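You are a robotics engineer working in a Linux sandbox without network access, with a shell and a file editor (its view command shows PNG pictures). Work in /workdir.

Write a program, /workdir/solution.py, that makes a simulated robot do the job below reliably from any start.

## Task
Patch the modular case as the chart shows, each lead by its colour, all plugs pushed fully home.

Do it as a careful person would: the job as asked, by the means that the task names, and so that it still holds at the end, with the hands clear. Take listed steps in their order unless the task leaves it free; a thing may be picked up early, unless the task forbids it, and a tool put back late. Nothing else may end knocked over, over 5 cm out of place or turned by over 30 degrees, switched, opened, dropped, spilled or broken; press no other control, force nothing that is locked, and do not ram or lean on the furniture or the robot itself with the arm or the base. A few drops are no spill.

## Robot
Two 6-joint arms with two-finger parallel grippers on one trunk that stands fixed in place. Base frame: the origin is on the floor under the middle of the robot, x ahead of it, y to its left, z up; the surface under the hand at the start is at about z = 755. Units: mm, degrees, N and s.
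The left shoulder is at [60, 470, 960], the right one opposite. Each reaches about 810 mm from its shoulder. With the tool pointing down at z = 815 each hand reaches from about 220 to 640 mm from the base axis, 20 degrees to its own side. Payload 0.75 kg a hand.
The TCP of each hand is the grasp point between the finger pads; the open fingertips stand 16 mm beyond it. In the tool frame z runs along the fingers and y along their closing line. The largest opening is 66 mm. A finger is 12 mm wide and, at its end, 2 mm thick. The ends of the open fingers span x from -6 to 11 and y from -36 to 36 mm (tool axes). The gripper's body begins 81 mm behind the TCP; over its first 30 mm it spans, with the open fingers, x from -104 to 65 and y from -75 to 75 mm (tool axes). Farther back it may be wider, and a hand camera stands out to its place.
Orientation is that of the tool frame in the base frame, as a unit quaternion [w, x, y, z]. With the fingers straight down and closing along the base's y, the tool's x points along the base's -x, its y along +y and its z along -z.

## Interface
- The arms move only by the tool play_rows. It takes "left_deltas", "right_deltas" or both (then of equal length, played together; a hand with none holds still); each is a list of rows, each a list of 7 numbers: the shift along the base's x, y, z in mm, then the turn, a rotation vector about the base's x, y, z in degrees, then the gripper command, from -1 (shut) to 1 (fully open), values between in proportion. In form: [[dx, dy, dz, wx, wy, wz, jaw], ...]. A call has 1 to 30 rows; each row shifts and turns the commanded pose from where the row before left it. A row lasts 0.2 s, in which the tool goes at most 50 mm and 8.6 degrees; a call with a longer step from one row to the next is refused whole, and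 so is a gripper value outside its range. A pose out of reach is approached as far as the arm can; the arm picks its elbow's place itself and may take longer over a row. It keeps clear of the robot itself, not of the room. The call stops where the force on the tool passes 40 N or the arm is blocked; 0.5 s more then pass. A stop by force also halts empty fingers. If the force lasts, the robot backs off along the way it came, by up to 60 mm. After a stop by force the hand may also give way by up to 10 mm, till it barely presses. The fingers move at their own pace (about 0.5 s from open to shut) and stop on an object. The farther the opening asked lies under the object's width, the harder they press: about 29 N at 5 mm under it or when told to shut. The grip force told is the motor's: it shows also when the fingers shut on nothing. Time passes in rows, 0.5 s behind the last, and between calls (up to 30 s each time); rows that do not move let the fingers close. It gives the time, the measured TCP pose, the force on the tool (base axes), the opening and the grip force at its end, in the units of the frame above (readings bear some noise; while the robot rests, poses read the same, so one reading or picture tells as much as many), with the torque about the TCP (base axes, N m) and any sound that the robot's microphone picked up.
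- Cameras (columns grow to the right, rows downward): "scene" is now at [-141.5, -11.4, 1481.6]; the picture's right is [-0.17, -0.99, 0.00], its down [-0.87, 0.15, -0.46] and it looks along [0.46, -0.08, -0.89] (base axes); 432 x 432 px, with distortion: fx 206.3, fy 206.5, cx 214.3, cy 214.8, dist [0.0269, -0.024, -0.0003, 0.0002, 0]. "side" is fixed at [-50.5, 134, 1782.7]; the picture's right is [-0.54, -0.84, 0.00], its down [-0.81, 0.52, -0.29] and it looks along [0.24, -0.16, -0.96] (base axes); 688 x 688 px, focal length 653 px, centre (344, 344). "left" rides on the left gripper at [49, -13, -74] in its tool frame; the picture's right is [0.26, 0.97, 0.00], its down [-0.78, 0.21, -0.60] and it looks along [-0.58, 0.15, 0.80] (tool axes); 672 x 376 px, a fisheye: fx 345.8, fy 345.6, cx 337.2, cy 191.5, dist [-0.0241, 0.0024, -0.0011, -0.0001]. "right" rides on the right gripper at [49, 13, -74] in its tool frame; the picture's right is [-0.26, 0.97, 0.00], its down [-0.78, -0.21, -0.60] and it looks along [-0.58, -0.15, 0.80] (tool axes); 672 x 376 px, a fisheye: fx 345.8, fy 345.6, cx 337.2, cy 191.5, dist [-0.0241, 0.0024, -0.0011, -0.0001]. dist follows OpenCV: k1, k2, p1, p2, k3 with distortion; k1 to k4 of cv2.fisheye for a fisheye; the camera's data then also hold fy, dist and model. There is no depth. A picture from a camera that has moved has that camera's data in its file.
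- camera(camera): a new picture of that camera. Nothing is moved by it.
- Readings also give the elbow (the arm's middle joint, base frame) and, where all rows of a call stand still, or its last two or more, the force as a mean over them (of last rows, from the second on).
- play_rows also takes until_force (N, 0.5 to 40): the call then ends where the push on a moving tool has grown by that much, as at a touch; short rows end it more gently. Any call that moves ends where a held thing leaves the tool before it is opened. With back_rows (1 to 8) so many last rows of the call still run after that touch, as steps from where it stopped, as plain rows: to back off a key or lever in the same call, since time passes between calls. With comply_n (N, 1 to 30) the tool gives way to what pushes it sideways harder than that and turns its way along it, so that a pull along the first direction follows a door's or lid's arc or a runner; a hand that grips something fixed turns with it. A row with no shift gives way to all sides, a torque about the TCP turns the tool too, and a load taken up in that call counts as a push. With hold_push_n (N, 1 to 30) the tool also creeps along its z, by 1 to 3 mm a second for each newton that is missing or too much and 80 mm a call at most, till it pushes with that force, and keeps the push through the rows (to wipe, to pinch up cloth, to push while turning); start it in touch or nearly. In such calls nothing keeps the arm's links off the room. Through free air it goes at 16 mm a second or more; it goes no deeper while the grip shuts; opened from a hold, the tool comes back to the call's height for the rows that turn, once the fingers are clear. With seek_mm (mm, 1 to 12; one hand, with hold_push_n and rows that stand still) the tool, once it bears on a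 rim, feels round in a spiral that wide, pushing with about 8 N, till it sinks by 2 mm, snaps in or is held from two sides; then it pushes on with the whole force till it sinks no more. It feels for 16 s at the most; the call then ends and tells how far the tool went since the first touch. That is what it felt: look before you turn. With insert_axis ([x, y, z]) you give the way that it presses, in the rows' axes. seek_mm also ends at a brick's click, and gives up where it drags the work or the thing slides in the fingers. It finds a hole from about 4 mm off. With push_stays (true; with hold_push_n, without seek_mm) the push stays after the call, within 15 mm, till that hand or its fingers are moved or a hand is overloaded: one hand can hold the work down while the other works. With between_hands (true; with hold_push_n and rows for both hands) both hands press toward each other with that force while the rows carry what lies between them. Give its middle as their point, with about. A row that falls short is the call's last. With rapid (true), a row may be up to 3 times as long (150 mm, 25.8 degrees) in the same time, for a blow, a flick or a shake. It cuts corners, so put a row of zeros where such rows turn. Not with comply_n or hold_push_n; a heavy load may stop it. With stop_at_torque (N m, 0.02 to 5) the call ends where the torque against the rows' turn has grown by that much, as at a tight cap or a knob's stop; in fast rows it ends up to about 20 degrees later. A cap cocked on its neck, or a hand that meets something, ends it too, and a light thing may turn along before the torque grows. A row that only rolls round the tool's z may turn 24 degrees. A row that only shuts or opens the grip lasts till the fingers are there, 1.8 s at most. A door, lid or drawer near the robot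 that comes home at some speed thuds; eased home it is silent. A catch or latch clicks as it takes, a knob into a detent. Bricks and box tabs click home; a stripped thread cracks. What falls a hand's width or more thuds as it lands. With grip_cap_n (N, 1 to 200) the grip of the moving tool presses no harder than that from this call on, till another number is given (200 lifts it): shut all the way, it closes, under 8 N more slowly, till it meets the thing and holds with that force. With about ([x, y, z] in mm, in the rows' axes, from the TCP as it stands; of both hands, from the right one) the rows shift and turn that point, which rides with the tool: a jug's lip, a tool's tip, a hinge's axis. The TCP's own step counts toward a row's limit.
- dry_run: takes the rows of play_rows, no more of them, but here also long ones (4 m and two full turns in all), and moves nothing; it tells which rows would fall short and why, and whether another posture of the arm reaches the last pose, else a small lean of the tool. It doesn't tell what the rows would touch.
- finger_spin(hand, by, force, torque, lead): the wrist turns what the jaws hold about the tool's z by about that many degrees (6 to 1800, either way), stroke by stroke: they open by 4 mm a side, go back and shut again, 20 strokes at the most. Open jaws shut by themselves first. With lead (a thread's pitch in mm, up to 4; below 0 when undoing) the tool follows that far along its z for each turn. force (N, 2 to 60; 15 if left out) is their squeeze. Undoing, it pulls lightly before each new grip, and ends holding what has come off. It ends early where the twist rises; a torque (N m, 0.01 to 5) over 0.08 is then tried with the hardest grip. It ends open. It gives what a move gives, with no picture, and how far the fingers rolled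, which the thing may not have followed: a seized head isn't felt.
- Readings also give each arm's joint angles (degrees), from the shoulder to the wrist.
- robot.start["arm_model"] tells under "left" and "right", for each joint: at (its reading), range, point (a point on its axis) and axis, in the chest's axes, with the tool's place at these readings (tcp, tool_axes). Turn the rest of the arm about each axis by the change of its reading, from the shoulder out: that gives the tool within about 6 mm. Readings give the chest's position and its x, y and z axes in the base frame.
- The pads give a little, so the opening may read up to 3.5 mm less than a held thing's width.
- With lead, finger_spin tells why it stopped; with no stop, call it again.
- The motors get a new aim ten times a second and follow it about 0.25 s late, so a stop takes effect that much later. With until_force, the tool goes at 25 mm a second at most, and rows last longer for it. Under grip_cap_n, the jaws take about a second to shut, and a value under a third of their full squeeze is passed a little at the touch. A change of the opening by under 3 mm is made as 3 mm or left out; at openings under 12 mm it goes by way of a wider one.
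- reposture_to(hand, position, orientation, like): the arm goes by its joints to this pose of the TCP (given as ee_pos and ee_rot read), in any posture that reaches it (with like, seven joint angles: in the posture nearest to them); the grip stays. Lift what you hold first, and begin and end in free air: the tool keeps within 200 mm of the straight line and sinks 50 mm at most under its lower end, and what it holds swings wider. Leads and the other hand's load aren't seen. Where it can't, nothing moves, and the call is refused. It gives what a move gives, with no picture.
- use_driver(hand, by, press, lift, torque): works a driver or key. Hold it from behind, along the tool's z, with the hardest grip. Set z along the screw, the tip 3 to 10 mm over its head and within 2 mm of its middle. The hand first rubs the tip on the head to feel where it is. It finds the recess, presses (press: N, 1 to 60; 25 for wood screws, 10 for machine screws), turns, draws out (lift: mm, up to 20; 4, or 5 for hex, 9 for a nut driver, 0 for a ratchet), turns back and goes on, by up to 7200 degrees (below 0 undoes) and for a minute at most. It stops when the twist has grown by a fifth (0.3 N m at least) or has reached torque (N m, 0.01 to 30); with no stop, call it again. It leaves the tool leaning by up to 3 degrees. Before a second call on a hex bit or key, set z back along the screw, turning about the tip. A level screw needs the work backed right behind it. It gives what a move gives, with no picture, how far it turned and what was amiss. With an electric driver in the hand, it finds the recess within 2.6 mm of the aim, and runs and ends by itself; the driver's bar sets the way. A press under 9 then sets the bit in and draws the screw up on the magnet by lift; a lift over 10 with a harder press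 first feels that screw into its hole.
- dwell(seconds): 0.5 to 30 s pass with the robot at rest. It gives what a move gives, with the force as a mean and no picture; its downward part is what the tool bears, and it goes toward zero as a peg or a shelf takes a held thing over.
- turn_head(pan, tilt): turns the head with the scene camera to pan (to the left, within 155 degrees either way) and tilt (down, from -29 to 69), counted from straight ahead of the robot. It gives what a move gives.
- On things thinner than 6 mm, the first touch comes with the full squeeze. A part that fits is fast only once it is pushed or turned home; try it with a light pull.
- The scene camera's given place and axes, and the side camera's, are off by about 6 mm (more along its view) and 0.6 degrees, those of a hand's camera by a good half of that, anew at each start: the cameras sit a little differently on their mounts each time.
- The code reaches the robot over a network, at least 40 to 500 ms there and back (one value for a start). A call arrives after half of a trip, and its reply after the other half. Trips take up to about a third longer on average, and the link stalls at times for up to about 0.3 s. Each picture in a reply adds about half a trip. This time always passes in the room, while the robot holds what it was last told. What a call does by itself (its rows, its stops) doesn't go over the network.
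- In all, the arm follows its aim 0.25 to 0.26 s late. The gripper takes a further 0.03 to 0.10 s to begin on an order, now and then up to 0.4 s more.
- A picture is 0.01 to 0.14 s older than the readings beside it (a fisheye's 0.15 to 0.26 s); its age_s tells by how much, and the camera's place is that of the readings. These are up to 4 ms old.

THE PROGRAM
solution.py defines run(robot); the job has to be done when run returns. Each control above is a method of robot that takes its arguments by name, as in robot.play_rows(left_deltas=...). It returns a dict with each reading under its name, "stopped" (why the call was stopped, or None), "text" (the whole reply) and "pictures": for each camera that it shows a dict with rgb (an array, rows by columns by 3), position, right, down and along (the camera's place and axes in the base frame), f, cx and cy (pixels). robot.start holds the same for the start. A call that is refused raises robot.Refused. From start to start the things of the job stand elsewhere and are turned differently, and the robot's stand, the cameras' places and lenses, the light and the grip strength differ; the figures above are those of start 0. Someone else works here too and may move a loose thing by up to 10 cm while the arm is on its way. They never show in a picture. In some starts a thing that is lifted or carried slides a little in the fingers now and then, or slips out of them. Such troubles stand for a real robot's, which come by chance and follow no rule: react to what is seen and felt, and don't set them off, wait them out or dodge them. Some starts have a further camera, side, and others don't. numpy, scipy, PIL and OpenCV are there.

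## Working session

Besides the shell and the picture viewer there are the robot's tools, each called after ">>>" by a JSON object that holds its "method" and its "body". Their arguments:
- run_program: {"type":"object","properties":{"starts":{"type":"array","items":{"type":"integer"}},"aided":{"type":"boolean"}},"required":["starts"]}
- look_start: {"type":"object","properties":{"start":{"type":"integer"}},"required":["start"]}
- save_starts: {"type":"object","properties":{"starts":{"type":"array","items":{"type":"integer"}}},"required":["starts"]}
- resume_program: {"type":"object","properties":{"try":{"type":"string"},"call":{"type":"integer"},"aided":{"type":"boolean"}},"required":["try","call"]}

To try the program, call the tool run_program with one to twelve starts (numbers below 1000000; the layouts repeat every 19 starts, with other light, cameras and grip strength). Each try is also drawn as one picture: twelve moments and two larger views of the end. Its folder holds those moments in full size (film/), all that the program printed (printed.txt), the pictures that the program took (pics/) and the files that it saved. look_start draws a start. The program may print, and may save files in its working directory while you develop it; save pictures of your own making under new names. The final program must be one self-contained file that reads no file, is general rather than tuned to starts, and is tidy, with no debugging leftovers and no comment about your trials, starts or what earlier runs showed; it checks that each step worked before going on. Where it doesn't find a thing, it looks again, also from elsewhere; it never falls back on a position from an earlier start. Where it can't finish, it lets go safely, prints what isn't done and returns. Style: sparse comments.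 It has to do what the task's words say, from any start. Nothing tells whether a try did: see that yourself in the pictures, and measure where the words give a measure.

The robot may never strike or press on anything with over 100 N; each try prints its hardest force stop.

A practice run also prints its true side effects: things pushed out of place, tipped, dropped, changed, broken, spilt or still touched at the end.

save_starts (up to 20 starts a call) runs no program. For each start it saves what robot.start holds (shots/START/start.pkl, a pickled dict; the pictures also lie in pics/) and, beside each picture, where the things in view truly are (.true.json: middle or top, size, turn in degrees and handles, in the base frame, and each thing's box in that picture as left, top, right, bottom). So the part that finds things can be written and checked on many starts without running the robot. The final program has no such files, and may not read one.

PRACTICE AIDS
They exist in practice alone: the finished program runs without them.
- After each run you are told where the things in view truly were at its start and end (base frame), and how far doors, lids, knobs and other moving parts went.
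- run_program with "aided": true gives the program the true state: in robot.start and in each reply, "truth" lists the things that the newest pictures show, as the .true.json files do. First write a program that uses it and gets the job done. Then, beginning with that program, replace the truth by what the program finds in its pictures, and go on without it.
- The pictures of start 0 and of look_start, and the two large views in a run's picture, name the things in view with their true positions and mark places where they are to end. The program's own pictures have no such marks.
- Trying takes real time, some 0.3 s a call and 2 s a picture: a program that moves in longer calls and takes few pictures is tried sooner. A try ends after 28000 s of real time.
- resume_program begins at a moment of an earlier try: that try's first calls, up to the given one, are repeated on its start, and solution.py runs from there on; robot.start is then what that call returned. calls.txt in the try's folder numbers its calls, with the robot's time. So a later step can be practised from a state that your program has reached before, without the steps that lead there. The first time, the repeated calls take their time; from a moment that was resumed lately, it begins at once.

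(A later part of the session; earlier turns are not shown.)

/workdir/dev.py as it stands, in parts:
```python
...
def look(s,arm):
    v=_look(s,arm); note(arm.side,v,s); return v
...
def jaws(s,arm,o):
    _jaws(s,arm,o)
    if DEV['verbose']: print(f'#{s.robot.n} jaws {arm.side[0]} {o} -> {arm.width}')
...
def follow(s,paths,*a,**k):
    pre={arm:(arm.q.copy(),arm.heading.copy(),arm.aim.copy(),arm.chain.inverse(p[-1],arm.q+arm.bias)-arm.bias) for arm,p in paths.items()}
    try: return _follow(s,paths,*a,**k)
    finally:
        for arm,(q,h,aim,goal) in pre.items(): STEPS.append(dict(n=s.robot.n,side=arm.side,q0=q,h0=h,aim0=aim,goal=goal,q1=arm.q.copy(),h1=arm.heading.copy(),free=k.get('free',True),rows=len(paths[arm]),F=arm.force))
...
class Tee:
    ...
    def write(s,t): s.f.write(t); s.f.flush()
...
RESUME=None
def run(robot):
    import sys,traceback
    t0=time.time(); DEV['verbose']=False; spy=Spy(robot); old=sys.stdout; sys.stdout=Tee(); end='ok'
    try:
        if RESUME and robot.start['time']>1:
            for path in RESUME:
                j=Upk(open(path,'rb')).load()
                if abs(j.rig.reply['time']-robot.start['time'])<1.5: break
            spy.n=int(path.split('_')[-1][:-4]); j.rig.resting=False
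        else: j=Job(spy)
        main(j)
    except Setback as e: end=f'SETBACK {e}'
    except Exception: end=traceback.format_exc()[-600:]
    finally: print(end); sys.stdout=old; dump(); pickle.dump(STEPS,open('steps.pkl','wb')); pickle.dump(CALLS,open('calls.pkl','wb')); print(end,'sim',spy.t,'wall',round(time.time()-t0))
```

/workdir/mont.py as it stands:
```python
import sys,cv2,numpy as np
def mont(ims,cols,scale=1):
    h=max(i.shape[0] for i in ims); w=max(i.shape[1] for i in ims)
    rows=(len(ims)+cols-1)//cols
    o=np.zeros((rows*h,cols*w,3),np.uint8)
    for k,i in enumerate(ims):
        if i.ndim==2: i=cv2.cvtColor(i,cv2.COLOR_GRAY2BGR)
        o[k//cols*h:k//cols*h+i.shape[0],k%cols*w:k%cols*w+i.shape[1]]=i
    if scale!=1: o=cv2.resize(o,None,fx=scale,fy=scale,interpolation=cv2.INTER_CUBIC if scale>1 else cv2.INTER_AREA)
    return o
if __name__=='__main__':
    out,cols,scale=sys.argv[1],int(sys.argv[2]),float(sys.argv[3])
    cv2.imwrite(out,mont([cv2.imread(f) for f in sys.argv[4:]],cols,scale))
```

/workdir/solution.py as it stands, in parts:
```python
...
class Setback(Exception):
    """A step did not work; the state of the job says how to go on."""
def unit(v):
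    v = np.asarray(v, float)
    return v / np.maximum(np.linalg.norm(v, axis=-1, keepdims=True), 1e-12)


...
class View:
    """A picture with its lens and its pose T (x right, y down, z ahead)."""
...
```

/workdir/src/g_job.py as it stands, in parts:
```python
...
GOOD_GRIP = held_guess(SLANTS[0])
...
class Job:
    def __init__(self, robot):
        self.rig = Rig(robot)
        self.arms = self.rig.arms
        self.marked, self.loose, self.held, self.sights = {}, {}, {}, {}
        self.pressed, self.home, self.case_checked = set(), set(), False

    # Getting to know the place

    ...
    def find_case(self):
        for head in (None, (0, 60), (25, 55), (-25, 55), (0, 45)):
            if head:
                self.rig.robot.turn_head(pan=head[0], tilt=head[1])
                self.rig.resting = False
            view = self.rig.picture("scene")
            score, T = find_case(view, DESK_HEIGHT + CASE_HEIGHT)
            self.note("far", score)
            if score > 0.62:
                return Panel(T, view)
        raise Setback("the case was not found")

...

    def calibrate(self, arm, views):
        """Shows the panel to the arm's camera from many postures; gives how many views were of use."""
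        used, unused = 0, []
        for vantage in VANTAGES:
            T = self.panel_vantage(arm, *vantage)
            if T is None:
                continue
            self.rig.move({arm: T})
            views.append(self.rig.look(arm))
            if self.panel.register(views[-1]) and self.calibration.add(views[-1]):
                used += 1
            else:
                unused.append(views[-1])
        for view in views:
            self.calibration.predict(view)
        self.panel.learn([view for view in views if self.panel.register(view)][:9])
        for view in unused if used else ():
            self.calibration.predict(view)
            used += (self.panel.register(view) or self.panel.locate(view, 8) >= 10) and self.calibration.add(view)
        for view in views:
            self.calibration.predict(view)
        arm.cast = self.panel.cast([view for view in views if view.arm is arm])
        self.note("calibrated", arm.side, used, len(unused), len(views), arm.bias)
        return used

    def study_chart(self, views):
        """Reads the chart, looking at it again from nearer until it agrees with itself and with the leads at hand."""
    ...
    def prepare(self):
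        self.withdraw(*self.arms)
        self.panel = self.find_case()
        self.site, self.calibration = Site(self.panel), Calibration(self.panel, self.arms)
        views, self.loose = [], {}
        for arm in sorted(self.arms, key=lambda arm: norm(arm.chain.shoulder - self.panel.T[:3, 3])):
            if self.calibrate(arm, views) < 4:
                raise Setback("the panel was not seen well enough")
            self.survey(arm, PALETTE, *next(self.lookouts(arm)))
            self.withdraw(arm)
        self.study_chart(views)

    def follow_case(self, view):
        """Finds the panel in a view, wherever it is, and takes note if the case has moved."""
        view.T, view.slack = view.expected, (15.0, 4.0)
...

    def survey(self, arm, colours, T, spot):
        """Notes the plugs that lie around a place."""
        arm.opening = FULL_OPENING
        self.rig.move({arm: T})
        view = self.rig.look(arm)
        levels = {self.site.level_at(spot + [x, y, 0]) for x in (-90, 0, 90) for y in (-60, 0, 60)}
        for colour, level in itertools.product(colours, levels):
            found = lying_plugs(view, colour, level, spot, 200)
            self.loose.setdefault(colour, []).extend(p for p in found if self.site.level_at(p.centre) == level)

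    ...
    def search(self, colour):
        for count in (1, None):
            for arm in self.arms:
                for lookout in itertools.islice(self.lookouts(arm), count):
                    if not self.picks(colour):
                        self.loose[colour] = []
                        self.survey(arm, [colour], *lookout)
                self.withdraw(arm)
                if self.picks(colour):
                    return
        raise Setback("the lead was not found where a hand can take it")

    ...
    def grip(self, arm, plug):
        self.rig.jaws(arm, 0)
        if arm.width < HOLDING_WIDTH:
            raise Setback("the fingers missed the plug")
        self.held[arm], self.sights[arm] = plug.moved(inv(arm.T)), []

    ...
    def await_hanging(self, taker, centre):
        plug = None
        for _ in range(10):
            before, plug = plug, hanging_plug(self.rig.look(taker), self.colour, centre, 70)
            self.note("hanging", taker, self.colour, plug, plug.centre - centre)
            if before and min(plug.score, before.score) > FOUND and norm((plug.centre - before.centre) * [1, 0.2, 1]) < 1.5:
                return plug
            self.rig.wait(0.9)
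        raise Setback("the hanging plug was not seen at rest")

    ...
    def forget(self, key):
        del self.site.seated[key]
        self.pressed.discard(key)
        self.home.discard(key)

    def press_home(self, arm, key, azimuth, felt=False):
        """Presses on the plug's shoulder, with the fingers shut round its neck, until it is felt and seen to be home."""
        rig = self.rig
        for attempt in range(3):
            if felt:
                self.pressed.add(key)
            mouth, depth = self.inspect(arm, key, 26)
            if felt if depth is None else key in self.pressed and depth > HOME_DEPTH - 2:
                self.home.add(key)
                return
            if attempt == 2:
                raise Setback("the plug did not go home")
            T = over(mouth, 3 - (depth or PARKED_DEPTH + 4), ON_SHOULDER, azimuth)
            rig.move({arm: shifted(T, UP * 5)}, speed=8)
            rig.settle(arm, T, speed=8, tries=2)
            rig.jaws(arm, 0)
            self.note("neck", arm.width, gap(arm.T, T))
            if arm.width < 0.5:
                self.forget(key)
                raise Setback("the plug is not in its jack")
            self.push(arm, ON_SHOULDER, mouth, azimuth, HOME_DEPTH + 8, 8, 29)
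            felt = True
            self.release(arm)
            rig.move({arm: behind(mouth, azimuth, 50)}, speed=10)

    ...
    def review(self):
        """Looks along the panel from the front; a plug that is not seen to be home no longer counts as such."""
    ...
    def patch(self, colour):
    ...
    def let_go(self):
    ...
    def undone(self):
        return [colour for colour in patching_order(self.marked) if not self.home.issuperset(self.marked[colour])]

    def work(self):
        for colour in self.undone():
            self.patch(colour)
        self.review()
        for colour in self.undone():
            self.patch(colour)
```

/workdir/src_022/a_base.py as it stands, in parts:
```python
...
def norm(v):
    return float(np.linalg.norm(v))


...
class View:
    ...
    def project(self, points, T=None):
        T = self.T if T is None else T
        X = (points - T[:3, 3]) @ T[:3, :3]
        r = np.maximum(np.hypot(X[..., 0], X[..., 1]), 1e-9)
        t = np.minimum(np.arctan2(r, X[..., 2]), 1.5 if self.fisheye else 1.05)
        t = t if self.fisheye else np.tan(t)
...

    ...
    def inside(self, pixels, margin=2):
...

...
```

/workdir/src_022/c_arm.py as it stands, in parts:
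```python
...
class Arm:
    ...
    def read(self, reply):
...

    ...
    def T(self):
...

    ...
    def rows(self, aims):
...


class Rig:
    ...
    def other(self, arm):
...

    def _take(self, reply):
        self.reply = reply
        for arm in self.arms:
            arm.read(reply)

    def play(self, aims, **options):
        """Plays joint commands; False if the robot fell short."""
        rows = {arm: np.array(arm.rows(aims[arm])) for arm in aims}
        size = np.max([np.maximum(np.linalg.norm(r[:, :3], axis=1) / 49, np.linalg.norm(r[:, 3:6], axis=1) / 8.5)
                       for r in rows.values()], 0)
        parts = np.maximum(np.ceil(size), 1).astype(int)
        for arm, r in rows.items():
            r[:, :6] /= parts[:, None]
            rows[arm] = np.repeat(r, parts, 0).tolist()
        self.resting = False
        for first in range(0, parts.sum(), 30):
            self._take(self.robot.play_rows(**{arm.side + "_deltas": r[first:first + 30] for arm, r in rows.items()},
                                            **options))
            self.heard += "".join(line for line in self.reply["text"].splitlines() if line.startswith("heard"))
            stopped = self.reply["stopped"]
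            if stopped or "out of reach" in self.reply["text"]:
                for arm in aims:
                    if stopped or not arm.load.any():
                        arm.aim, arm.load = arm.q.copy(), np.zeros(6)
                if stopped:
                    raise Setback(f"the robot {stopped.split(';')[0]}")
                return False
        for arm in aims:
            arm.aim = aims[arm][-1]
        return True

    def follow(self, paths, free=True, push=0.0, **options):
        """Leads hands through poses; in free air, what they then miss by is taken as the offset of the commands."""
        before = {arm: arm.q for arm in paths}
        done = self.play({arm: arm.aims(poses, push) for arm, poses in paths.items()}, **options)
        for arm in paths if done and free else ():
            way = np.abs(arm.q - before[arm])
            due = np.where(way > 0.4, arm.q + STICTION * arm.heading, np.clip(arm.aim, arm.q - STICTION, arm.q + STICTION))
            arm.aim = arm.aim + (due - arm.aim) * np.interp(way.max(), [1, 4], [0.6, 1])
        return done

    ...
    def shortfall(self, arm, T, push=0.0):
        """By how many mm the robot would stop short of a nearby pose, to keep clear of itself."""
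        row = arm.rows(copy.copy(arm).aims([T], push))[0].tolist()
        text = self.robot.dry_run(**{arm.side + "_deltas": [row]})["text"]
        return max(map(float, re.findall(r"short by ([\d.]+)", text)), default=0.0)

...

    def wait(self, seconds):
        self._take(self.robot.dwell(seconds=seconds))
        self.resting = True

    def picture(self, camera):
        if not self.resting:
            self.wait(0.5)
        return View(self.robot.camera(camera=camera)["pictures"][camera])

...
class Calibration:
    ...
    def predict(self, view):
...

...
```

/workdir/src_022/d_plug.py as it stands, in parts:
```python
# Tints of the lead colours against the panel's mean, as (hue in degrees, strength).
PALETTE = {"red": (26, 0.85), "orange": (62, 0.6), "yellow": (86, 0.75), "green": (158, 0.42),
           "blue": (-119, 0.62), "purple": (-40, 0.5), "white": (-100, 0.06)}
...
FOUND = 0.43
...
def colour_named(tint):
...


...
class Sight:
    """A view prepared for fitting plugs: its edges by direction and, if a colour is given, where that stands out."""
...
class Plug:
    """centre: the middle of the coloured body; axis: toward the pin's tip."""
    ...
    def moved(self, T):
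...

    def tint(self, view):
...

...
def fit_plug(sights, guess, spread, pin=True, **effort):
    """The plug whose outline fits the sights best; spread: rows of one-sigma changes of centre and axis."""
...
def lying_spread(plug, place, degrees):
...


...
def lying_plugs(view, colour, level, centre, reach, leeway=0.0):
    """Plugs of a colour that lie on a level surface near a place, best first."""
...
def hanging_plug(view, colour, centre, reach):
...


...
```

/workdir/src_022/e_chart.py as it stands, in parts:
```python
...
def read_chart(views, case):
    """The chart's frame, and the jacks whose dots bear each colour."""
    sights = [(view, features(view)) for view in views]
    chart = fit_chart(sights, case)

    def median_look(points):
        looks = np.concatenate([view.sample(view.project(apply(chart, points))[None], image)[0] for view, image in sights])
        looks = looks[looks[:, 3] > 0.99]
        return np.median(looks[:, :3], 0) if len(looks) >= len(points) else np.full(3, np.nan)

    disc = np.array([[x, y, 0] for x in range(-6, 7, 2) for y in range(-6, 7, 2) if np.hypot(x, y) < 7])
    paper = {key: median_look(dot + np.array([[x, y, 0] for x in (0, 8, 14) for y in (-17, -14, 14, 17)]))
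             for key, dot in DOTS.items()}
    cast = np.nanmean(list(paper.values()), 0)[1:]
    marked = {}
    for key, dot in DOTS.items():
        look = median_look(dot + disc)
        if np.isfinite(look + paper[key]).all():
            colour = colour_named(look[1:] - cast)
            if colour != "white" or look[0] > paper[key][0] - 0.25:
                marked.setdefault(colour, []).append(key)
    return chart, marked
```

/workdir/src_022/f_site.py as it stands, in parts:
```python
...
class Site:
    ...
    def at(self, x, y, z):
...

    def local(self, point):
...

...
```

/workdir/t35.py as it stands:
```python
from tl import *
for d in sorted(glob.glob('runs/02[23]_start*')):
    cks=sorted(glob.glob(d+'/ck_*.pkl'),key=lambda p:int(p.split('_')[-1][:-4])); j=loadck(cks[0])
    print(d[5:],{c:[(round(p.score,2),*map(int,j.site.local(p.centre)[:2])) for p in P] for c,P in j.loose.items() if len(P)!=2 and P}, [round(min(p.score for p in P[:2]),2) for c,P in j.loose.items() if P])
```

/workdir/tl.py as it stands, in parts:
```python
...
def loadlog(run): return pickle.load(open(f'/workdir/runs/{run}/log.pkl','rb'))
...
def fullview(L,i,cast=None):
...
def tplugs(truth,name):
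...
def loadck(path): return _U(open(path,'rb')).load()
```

```bash
cd /workdir && cat > t36.py <<'E'
from tl import *
def pol(t): return f'{np.degrees(np.arctan2(t[1],t[0])):4.0f}/{norm(t):.2f}'
for d in sorted(glob.glob('runs/02[023]_start*')):
    L=loadlog(d[5:]); out={}
    for i,e in enumerate(L[:22]):
        if e['name'].endswith('survey'):
            v=fullview(L,i)
            for c in ('red','orange','green','blue','white'):
                for cc,dd,_ in tplugs(e['truth'],c):
                    if dd is None: continue
                    p=Plug(cc-10*dd,dd)
                    if v.inside(v.project(p.centre[None]),10)[0] and norm(p.centre-v.eye)<330:
                        p=fit_plug([Sight(v,c)],p,lying_spread(p,2.5,3),first=500,size=80,seeds=1,rounds=6)
                        if p.score>0.43: out.setdefault(c,[]).append(pol(p.tint(v)))
    print(d[5:].ljust(13),' | '.join(c[0]+' '+' '.join(x[:2]) for c,x in out.items()))
    del L
E
python3 t36.py; sed -n 1,58p src/b_panel.py
```

```text
020_start0    b -124/0.46 -124/0.50 | w -106/0.05 -105/0.05 | r   25/0.59   25/0.55 | o   69/0.39   70/0.66 | g  168/0.33  165/0.37
020_start12   r   21/0.69   22/0.62 | o   71/0.61   69/0.65 | g  175/0.41  174/0.44 | b -115/0.77 -115/0.78 | w  -95/0.07 -102/0.09
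020_start3    b -118/0.57 -120/0.67 | w -113/0.11 -111/0.10 | r   21/0.64   20/0.62 | o   68/0.56   67/0.66 | g  173/0.32  171/0.39
020_start7    b -121/0.63 -122/0.72 | w -116/0.15 -116/0.15 | r   24/0.62   26/0.60 | o   78/0.56   72/0.74 | g  163/0.39  157/0.43
020_start8    b -118/0.69 -119/0.73 | w -104/0.13 -107/0.15 | r   24/0.87   25/0.88 | o   67/0.74   63/0.77 | g  164/0.41  161/0.45
022_start0    b -124/0.46 -124/0.49 | w -104/0.05 -103/0.05 | r   25/0.61   26/0.64 | o   69/0.39   71/0.63 | g  164/0.35  162/0.39
022_start107  r   23/0.66   23/0.60 | o   71/0.46   72/0.63 | g  175/0.33  172/0.38 | b -118/0.69 -118/0.75 | w -105/0.09 -106/0.08
022_start27   b -120/0.56 -120/0.60 | w -107/0.11 -105/0.11 | r   28/0.85   29/0.83 | o   69/0.56   68/0.75 | g  161/0.34  158/0.35
022_start3    b -119/0.61 -121/0.67 | w -111/0.11 -112/0.11 | r   22/0.67   21/0.62 | o   69/0.59   66/0.64 | g  174/0.32  171/0.38
022_start48   b -120/0.68 -120/0.70 | w -107/0.12 -108/0.12 | r   24/0.78   26/0.87 | o   66/0.64   63/0.81 | g  167/0.42  166/0.42
022_start7    b -121/0.64 -122/0.71 | w -117/0.15 -117/0.15 | r   25/0.61   25/0.62 | o   79/0.56   72/0.74 | g  162/0.39  161/0.44
023_start20   b -118/0.60 -118/0.64 | w -110/0.14 -110/0.14 | r   26/0.82   27/0.90 | o   69/0.78   65/0.79 | g  157/0.38  157/0.41
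023_start23   b -120/0.59 -121/0.65 | w -108/0.13 -107/0.13 | r   27/0.89   27/0.85 | o   69/0.75   65/0.78 | g  156/0.39  152/0.43
023_start26   b -116/0.77 -117/0.83 | w -105/0.17 -105/0.17 | r   21/0.83   19/0.80 | o   66/0.66   60/0.70 | g  170/0.42  170/0.44
023_start30   b -115/0.74 -116/0.76 | w -107/0.11 -104/0.09 | r   21/0.93   22/0.98 | o   62/0.69   56/0.70 | g  173/0.49 -179/0.47
023_start33   b -115/0.73 -116/0.72 | w  -99/0.15 -100/0.17 | r   25/0.93   25/0.91 | o   63/0.73   61/0.73 | g  154/0.44  154/0.44
023_start35   b -119/0.63 -119/0.64 | w -106/0.13 -108/0.13 | r   26/0.91   26/0.86 | o   67/0.72   63/0.72 | g  157/0.40  157/0.42
023_start36   b -118/0.65 -119/0.68 | w -105/0.14 -105/0.14 | r   31/0.65   31/0.64 | o   85/0.35   76/0.60 | g  161/0.33  158/0.36
023_start46   b -119/0.56 -120/0.61 | w -104/0.10 -105/0.12 | r   27/0.77   28/0.78 | o   69/0.52   67/0.57 | g  163/0.32  161/0.36


# The case's frame: origin mid-panel between the jack rows, x to the back, y to the left.
JACKS = {(row, col): np.array([42.0 * row - 21, 140 - 40.0 * col, 0]) for row in (0, 1) for col in range(8)}
PANEL_X, PANEL_Y, CASE_HEIGHT = (-45.0, 77.0), 175.0, 51.0


def ring_template(step):
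    n = int(round(10 / step))
    r = np.hypot(*np.mgrid[-n:n + 1, -n:n + 1]) * step
    shade = np.interp(r, [3.0, 3.9, 4.8, 7.3, 8.3], [0.05, 0.5, 0.2, 0.2, 1.0])
    return cv2.GaussianBlur(shade.astype(np.float32), (0, 0), 0.5 / step)


def grey(rgb):
    return cv2.cvtColor(rgb, cv2.COLOR_RGB2GRAY).astype(np.float32)


def find_rings(view, sheet, floor):
    rgb, seen = sheet.render(view)
    ring = ring_template(sheet.step)
    half = len(ring) // 2
    score = cv2.matchTemplate(grey(rgb), ring, cv2.TM_CCOEFF_NORMED)
    score *= cv2.erode(seen.astype(np.uint8), np.ones_like(ring, np.uint8))[half:-half, half:-half]
    found = peaks(score, floor, half, 60)
    return sheet.world(found[:, :2] + half), found[:, 2]


def band(image, fine, coarse):
    return cv2.GaussianBlur(image, (0, 0), fine) - cv2.GaussianBlur(image, (0, 0), coarse)


def find_case(view, height):
    """The case's frame from a far view (a bright panel with two rows of dark jacks), and the fit's score."""
    step = 2.0
    model = Sheet(np.eye(4), (-64, 60), (-184, 184), step)
    xy = model.world(np.stack(np.indices(model.shape), -1))[..., :2]
    drawn = (xy[..., 0] > PANEL_X[0]) & (np.abs(xy[..., 1]) < 160)
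    for jack in JACKS.values():
        drawn &= np.linalg.norm(xy - jack[:2], axis=-1) > 7.8
    drawn = band(drawn.astype(np.float32), 1.5, 8)
    image = np.log(grey(view.rgb) + 30)
    best = (0.0, None)
    for yaw in np.arange(-30, 30.1, 1.5):
        sheet = Sheet(pose(turn(UP * yaw), [0, 0, height]), (50, 850), (-750, 750), step)
        score = cv2.matchTemplate(band(sheet.render(view, image)[0], 0.7, 8), drawn, cv2.TM_CCOEFF_NORMED)
        for r, c, s in peaks(score, best[0], 9, 1):
            best = (s, pose(sheet.T[:3, :3], sheet.world(model.cell([0, 0]) + [r, c])))
    return best


def tints(rgb):
    r, g, b = np.moveaxis(np.log(rgb + 20.0), -1, 0)
    return np.stack([r - g, (r + g) / 2 - b], -1)


class Panel:
    """The case's front panel, used as a target from which cameras take their true pose."""
```

```bash
cd /workdir && cat > t37.py <<'E'
from tl import *
def pol(t): return f'{np.degrees(np.arctan2(t[1],t[0])):4.0f}/{norm(t):.2f}'
src=open('src/e_chart.py').read().replace("            colour = colour_named(look[1:] - cast)\n","            colour = colour_named(look[1:] - cast); DBG[key]=(look[1:]-cast,look[0]-paper[key][0])\n")
DBG={}; exec(src)
for d in sorted(glob.glob('runs/02[23]_start*')):
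    L=loadlog(d[5:]); cks=sorted(glob.glob(d+'/ck_*.pkl'),key=lambda p:int(p.split('_')[-1][:-4])); j=loadck(cks[0]); views=[]; Y=[]
    for i,e in enumerate(L[:22]):
        if e['name'].endswith(('survey','calibrate')):
            v=fullview(L,i); v.arm=j.arms[e['cam']=='right']; j.calibration.predict(v)
            if e['name'].endswith('calibrate'): views.append(v)
            if e['cam']=='right':
                for p in lying_plugs(v,'yellow',j.site.desk,j.site.at(200,-330,0),110,0.2):
                    Y.append((round(p.score,2),pol(p.tint(v)),*map(int,j.site.local(p.centre)[:2])))
    DBG.clear(); read_chart(views,j.panel.T)
    print(d[5:].ljust(13),' '.join(c[0]+''.join(pol(DBG[k][0]) for k in j.marked[c]) for c in('red','orange','green','blue','purple','white')),'W',[round(DBG[k][1],2) for k in j.marked['white']],'dark',round(max(DBG[k][1] for k in DBG if k not in sum(j.marked.values(),[])),2),round(max(norm(DBG[k][0]) for k in DBG if k not in sum(j.marked.values(),[])),2))
    print('      ',sorted(Y,reverse=True)[:3])
    del L
E
python3 t37.py 2>&1 | sed 's/np.float[0-9]*//g' | cut -c1-230
```

```text
022_start0    r  25/0.93  22/0.97 o  64/0.83  64/0.76 g 160/0.50 163/0.53 b-116/0.83-117/0.79 p -46/0.73 -46/0.74 w-106/0.13-106/0.14 W [(0.02), (-0.02)] dark -0.46 0.12
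       [(0.44, '  82/0.84', 226, -397), (0.44, '  82/0.75', 228, -339)]
022_start107  r  23/0.94  22/0.97 o  61/0.81  63/0.75 g 169/0.51 169/0.58 b-118/0.89-119/0.85 p -51/0.69 -52/0.72 w-103/0.13-107/0.13 W [(0.0), (-0.11)] dark -0.44 0.16
       [(0.46, '  83/0.80', 240, -349), (0.44, '  82/0.65', 242, -349), (0.44, '  80/0.78', 240, -407)]
022_start27   r  26/0.93  25/0.95 o  68/0.80  70/0.70 g 151/0.46 157/0.46 b-117/0.71-114/0.61 p -43/0.67 -45/0.67 w-103/0.14-108/0.10 W [(0.01), (0.01)] dark -0.44 0.16
       [(0.44, '  83/0.84', 231, -343), (0.43, '  81/0.89', 228, -401)]
022_start3    r  22/0.91  21/0.96 o  56/0.80  54/0.75 g 172/0.56 173/0.60 b-113/0.88-114/0.82 p -52/0.69 -53/0.71 w-109/0.13-112/0.15 W [(0.02), (-0.07)] dark -0.46 0.16
       [(0.44, '  80/0.77', 228, -398)]
022_start48   r  24/0.92  22/0.96 o  63/0.82  64/0.80 g 162/0.51 165/0.55 b-117/0.84-116/0.74 p -47/0.71 -47/0.71 w-105/0.14-110/0.14 W [(0.01), (0.05)] dark -0.44 0.12
       [(0.46, '  79/0.73', 222, -403), (0.44, '  83/0.65', 237, -348), (0.44, '  79/0.67', 223, -344)]
022_start7    r  22/0.91  20/0.97 o  60/0.79  55/0.80 g 165/0.50 168/0.54 b-115/0.85-114/0.73 p -47/0.72 -47/0.73 w-107/0.16-115/0.18 W [(0.02), (-0.04)] dark -0.45 0.16
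       [(0.45, '  80/0.85', 234, -332)]
023_start20   r  24/0.95  22/0.96 o  63/0.82  64/0.76 g 159/0.51 162/0.51 b-116/0.80-114/0.67 p -45/0.72 -46/0.70 w-104/0.15-109/0.14 W [(0.02), (0.02)] dark -0.44 0.13
       [(0.45, '  82/0.82', 241, -359)]
023_start23   r  24/0.96  22/0.96 o  65/0.82  65/0.77 g 160/0.49 161/0.51 b-116/0.81-115/0.73 p -45/0.73 -46/0.72 w-104/0.16-108/0.15 W [(0.02), (-0.07)] dark -0.47 0.13
       [(0.46, '  82/0.87', 225, -340), (0.44, '  81/0.80', 225, -398)]
023_start26   r  24/0.87  21/0.96 o  63/0.80  61/0.80 g 160/0.45 164/0.52 b-117/0.83-115/0.72 p -46/0.70 -46/0.73 w-105/0.15-113/0.14 W [(0.02), (0.02)] dark -0.44 0.14
       [(0.49, '  77/0.88', 234, -332), (0.45, '  79/0.89', 244, -394)]
023_start30   r  24/0.96  22/0.97 o  64/0.80  66/0.75 g 161/0.54 169/0.53 b-118/0.82-118/0.80 p -48/0.69 -49/0.70 w-101/0.11-112/0.13 W [(0.01), (-0.08)] dark -0.45 0.14
       [(0.48, '  80/0.78', 237, -345), (0.48, '  78/0.79', 228, -346), (0.46, '  76/0.75', 231, -405)]
023_start33   r  24/0.95  22/0.97 o  65/0.83  65/0.77 g 158/0.53 163/0.53 b-117/0.82-116/0.72 p -45/0.71 -47/0.72 w-102/0.15-104/0.14 W [(0.02), (-0.06)] dark -0.43 0.13
       [(0.48, '  83/0.87', 239, -346), (0.48, '  83/0.87', 228, -403), (0.44, '  85/0.83', 241, -408)]
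023_start35   r  25/0.95  24/0.95 o  68/0.82  69/0.72 g 153/0.50 159/0.46 b-118/0.71-114/0.59 p -42/0.69 -43/0.64 w-101/0.12-105/0.11 W [(0.01), (-0.04)] dark -0.47 0.15
       [(0.47, '  80/0.89', 242, -354)]
023_start36   r  26/0.95  23/0.97 o  64/0.82  68/0.73 g 150/0.51 160/0.49 b-118/0.74-116/0.65 p -41/0.70 -44/0.67 w-101/0.14-105/0.14 W [(-0.01), (-0.06)] dark -0.5 0.15
       [(0.46, '  83/0.79', 227, -356), (0.43, '  79/0.80', 222, -413)]
023_start46   r  27/0.96  25/0.95 o  68/0.77  69/0.68 g 146/0.47 153/0.45 b-116/0.69-112/0.58 p -40/0.69 -42/0.66 w-104/0.15-104/0.14 W [(0.01), (-0.04)] dark -0.42 0.18
       [(0.44, '  80/0.87', 226, -398), (0.44, '  80/0.79', 225, -339)]
```

```bash
cd /workdir && python3 - <<'E'
def edit(p,*pairs):
    s=open(p).read()
    for a,b in pairs:
        assert s.count(a)==1,(a,s.count(a)); s=s.replace(a,b)
    open(p,'w').write(s)
edit('src/d_plug.py',('"orange": (62, 0.6), "yellow": (86, 0.75)','"orange": (66, 0.6), "yellow": (90, 0.75)'))
edit('src/c_arm.py',
('''    def _take(self, reply):
        self.reply = reply
        for arm in self.arms:
            arm.read(reply)
''','''    def ask(self, control, **arguments):
        try:
            return getattr(self.robot, control)(**arguments)
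        except self.robot.Refused as refusal:
            raise Setback(f"the robot refused: {refusal}") from refusal

    def act(self, control, **arguments):
        self.reply, self.resting = self.ask(control, **arguments), control == "dwell"
        for arm in self.arms:
            arm.read(self.reply)
'''),
('''    def play(self, aims, **options):''','''    def play(self, aims):'''),
('''        self.resting = False
        for first in range(0, parts.sum(), 30):
            self._take(self.robot.play_rows(**{arm.side + "_deltas": r[first:first + 30] for arm, r in rows.items()},
                                            **options))
''','''        for first in range(0, parts.sum(), 30):
            self.act("play_rows", **{arm.side + "_deltas": r[first:first + 30] for arm, r in rows.items()})
'''),
('''    def follow(self, paths, free=True, push=0.0, **options):''','''    def follow(self, paths, free=True, push=0.0):'''),
('''for arm, poses in paths.items()}, **options)''','''for arm, poses in paths.items()})'''),
('''        text = self.robot.dry_run(**{arm.side + "_deltas": [row]})["text"]''','''        text = self.ask("dry_run", **{arm.side + "_deltas": [row]})["text"]'''),
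('''    def wait(self, seconds):
        self._take(self.robot.dwell(seconds=seconds))
        self.resting = True

''',''),
('''            self.wait(0.5)
        return View(self.robot.camera(camera=camera)["pictures"][camera])''','''            self.act("dwell", seconds=0.5)
        return View(self.ask("camera", camera=camera)["pictures"][camera])'''),
)
edit('src/g_job.py',
('''        self.pressed, self.home, self.case_checked = set(), set(), False
''','''        self.pressed, self.home, self.case_checked = set(), set(), False
        self.panel = self.site = self.calibration = self.colour = None
'''),
('''                self.rig.robot.turn_head(pan=head[0], tilt=head[1])
                self.rig.resting = False
''','''                self.rig.act("turn_head", pan=head[0], tilt=head[1])
'''),
('''    def survey(self, arm, colours, T, spot):''','''    def survey(self, arm, colours, T, spot, leeway=0.0):'''),
('''lying_plugs(view, colour, level, spot, 200)''','''lying_plugs(view, colour, level, spot, 200, leeway)'''),
('''self.survey(arm, [colour], *lookout)''','''self.survey(arm, [colour], *lookout, leeway=0.15)'''),
('''            before, plug = plug, hanging_plug(self.rig.look(taker), self.colour, centre, 70)
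''','''            view = self.rig.look(taker)
            before, plug = plug, hanging_plug(view, self.colour, centre, 70)
'''),
('''            if before and min(plug.score, before.score) > FOUND and norm((plug.centre - before.centre) * [1, 0.2, 1]) < 1.5:
                return plug
            self.rig.wait(0.9)
''','''            if before and min(plug.score, before.score) > FOUND:
                sway = plug.centre - before.centre
                if norm(np.cross(sway, unit(plug.centre - view.eye))) < 1.3 and norm(sway) < 9:
                    return plug
            self.rig.act("dwell", seconds=0.9)
'''),
('''        del self.site.seated[key]
''','''        self.site.seated.pop(key, None)
'''),
('''        self.forget(key)
        self.grip(arm, GOOD_GRIP.moved(T))
''','''        if depth is None:
            self.forget(key)
        self.grip(arm, GOOD_GRIP.moved(T))
        self.forget(key)
'''),
('''    def work(self):
        for colour in self.undone():
            self.patch(colour)
        self.review()
        for colour in self.undone():
            self.patch(colour)
''','''    def patch_all(self):
        for colour in self.undone():
            self.patch(colour)

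    def attempt(self, step, tries=1):
        for _ in range(tries):
            try:
                step()
                return True
            except (Setback, ArithmeticError, LookupError, ValueError) as trouble:
                print(f"{step.__name__}: {trouble}")
                self.let_go()
        return False

    def work(self):
        if not self.attempt(self.prepare, tries=3):
            return "Not done: the case or its chart could not be made out; nothing is patched."
        for step in (self.patch_all, self.review, self.patch_all):
            self.attempt(step)
        if self.undone():
            return f"Not done: the {', '.join(self.undone())} lead is not seen to be home."
        return f"Patched and seen to be home: {', '.join(self.marked)}."
'''),
('''        self.study_chart(views)
''','''        self.study_chart(views)
        if not self.marked:
            raise Setback("the chart could not be read")
'''),
)
open('src/z_run.py','w').write('''

def run(robot):
    print(Job(robot).work())
''')
E
cat > e19.py <<'E'
# fault injection: opens a hand at chosen moments
FAULTS={}
def drop(j,arm,why):
    print(f'#{j.rig.robot.n} FAULT {why} {j.colour} {arm.side}'); j.rig.jaws(arm,22); j.rig.jaws(arm,0); raise Setback('the held thing left the tool')
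def due(j,when):
    if FAULTS.get(j.colour)==when: del FAULTS[j.colour]; return True
_pivot,_await,_insert,_enter,_hang=Job.pivot,Job.await_hanging,Job.insert,Job.enter,Job.hang
def pivot(j,arm):
    if due(j,'lifted'): drop(j,arm,'lifted')
    _pivot(j,arm)
    if due(j,'pivoted'): drop(j,arm,'pivoted')
def awaith(j,taker,centre):
    if due(j,'hung'): drop(j,j.rig.other(taker),'hung')
    return _await(j,taker,centre)
def insert(j,arm,key):
    if len(j.held)==2 and due(j,'met'): drop(j,arm,'met')
    if len(j.held)==1 and due(j,'waiting'): drop(j,arm,'waiting')
    _insert(j,arm,key)
def enter(j,arm,key,az):
    if len(j.held)==2 and due(j,'over1'): drop(j,arm,'over1')
    if len(j.held)==1 and due(j,'over2'): drop(j,arm,'over2')
    return _enter(j,arm,key,az)
Job.pivot,Job.await_hanging,Job.insert,Job.enter=pivot,awaith,insert,enter
PLANS=[dict(red='lifted',white='met',purple='pivoted'),dict(red='over1',green='waiting'),dict(white='hung',blue='over2'),dict(red='pivoted',green='over2',orange='over1'),dict(red='waiting',orange='hung'),{},{},{}]
def main(j):
    j.attempt(j.prepare,3); k=[i for i,(x,y) in enumerate(WHERE) if norm(j.panel.T[:2,3]-[x,y])<24]
    FAULTS.update(PLANS[k[0]] if k else {}); print('PLAN',FAULTS,j.panel.T[:3,3]); DEV['limit']=1900
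    for step in (j.patch_all,j.review,j.patch_all): j.attempt(step)
    print('UNDONE',j.undone())
WHERE=[(309,-50),(357,0),(407,0),(357,-50),(457,-50)]
E
./mk.sh dev.py e19.py && python3 -c "import ast;ast.parse(open('solution.py').read())"; grep -n "\.wait(\|_take\|options" src/*.py | cut -c1-140
```

```text
src/c_arm.py:191:    def move(self, goals, speed=30.0, spin=7.0, eased=False, **options):
src/c_arm.py:202:        return self.follow({arm: [route(s) for s in share] for arm, route in routes.items()}, **options)
src/c_arm.py:204:    def shift(self, arm, by, **options):
src/c_arm.py:205:        return self.move({arm: shifted(arm.T, by)}, **options)
src/c_arm.py:207:    def settle(self, arm, goal, within=1.0, tries=3, **options):
src/c_arm.py:210:            if not self.move({arm: goal}, **options):
src/g_job.py:207:        options = [(self.site.merit(arm, self.pick_pose(p), 28) + p.score, arm, p) for p in ends for arm in self.arms]
src/g_job.py:208:        return [option[1:] for option in sorted(options, key=lambda option: -option[0]) if option[0] > 1]
src/g_job.py:226:        options = self.picks(colour)
src/g_job.py:228:        for arm, plug in options:
src/g_job.py:477:        def lower(height, **options):
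src/g_job.py:478:            rig.move({arm: over(mouth, height, self.held[arm], azimuth)}, **options)
```

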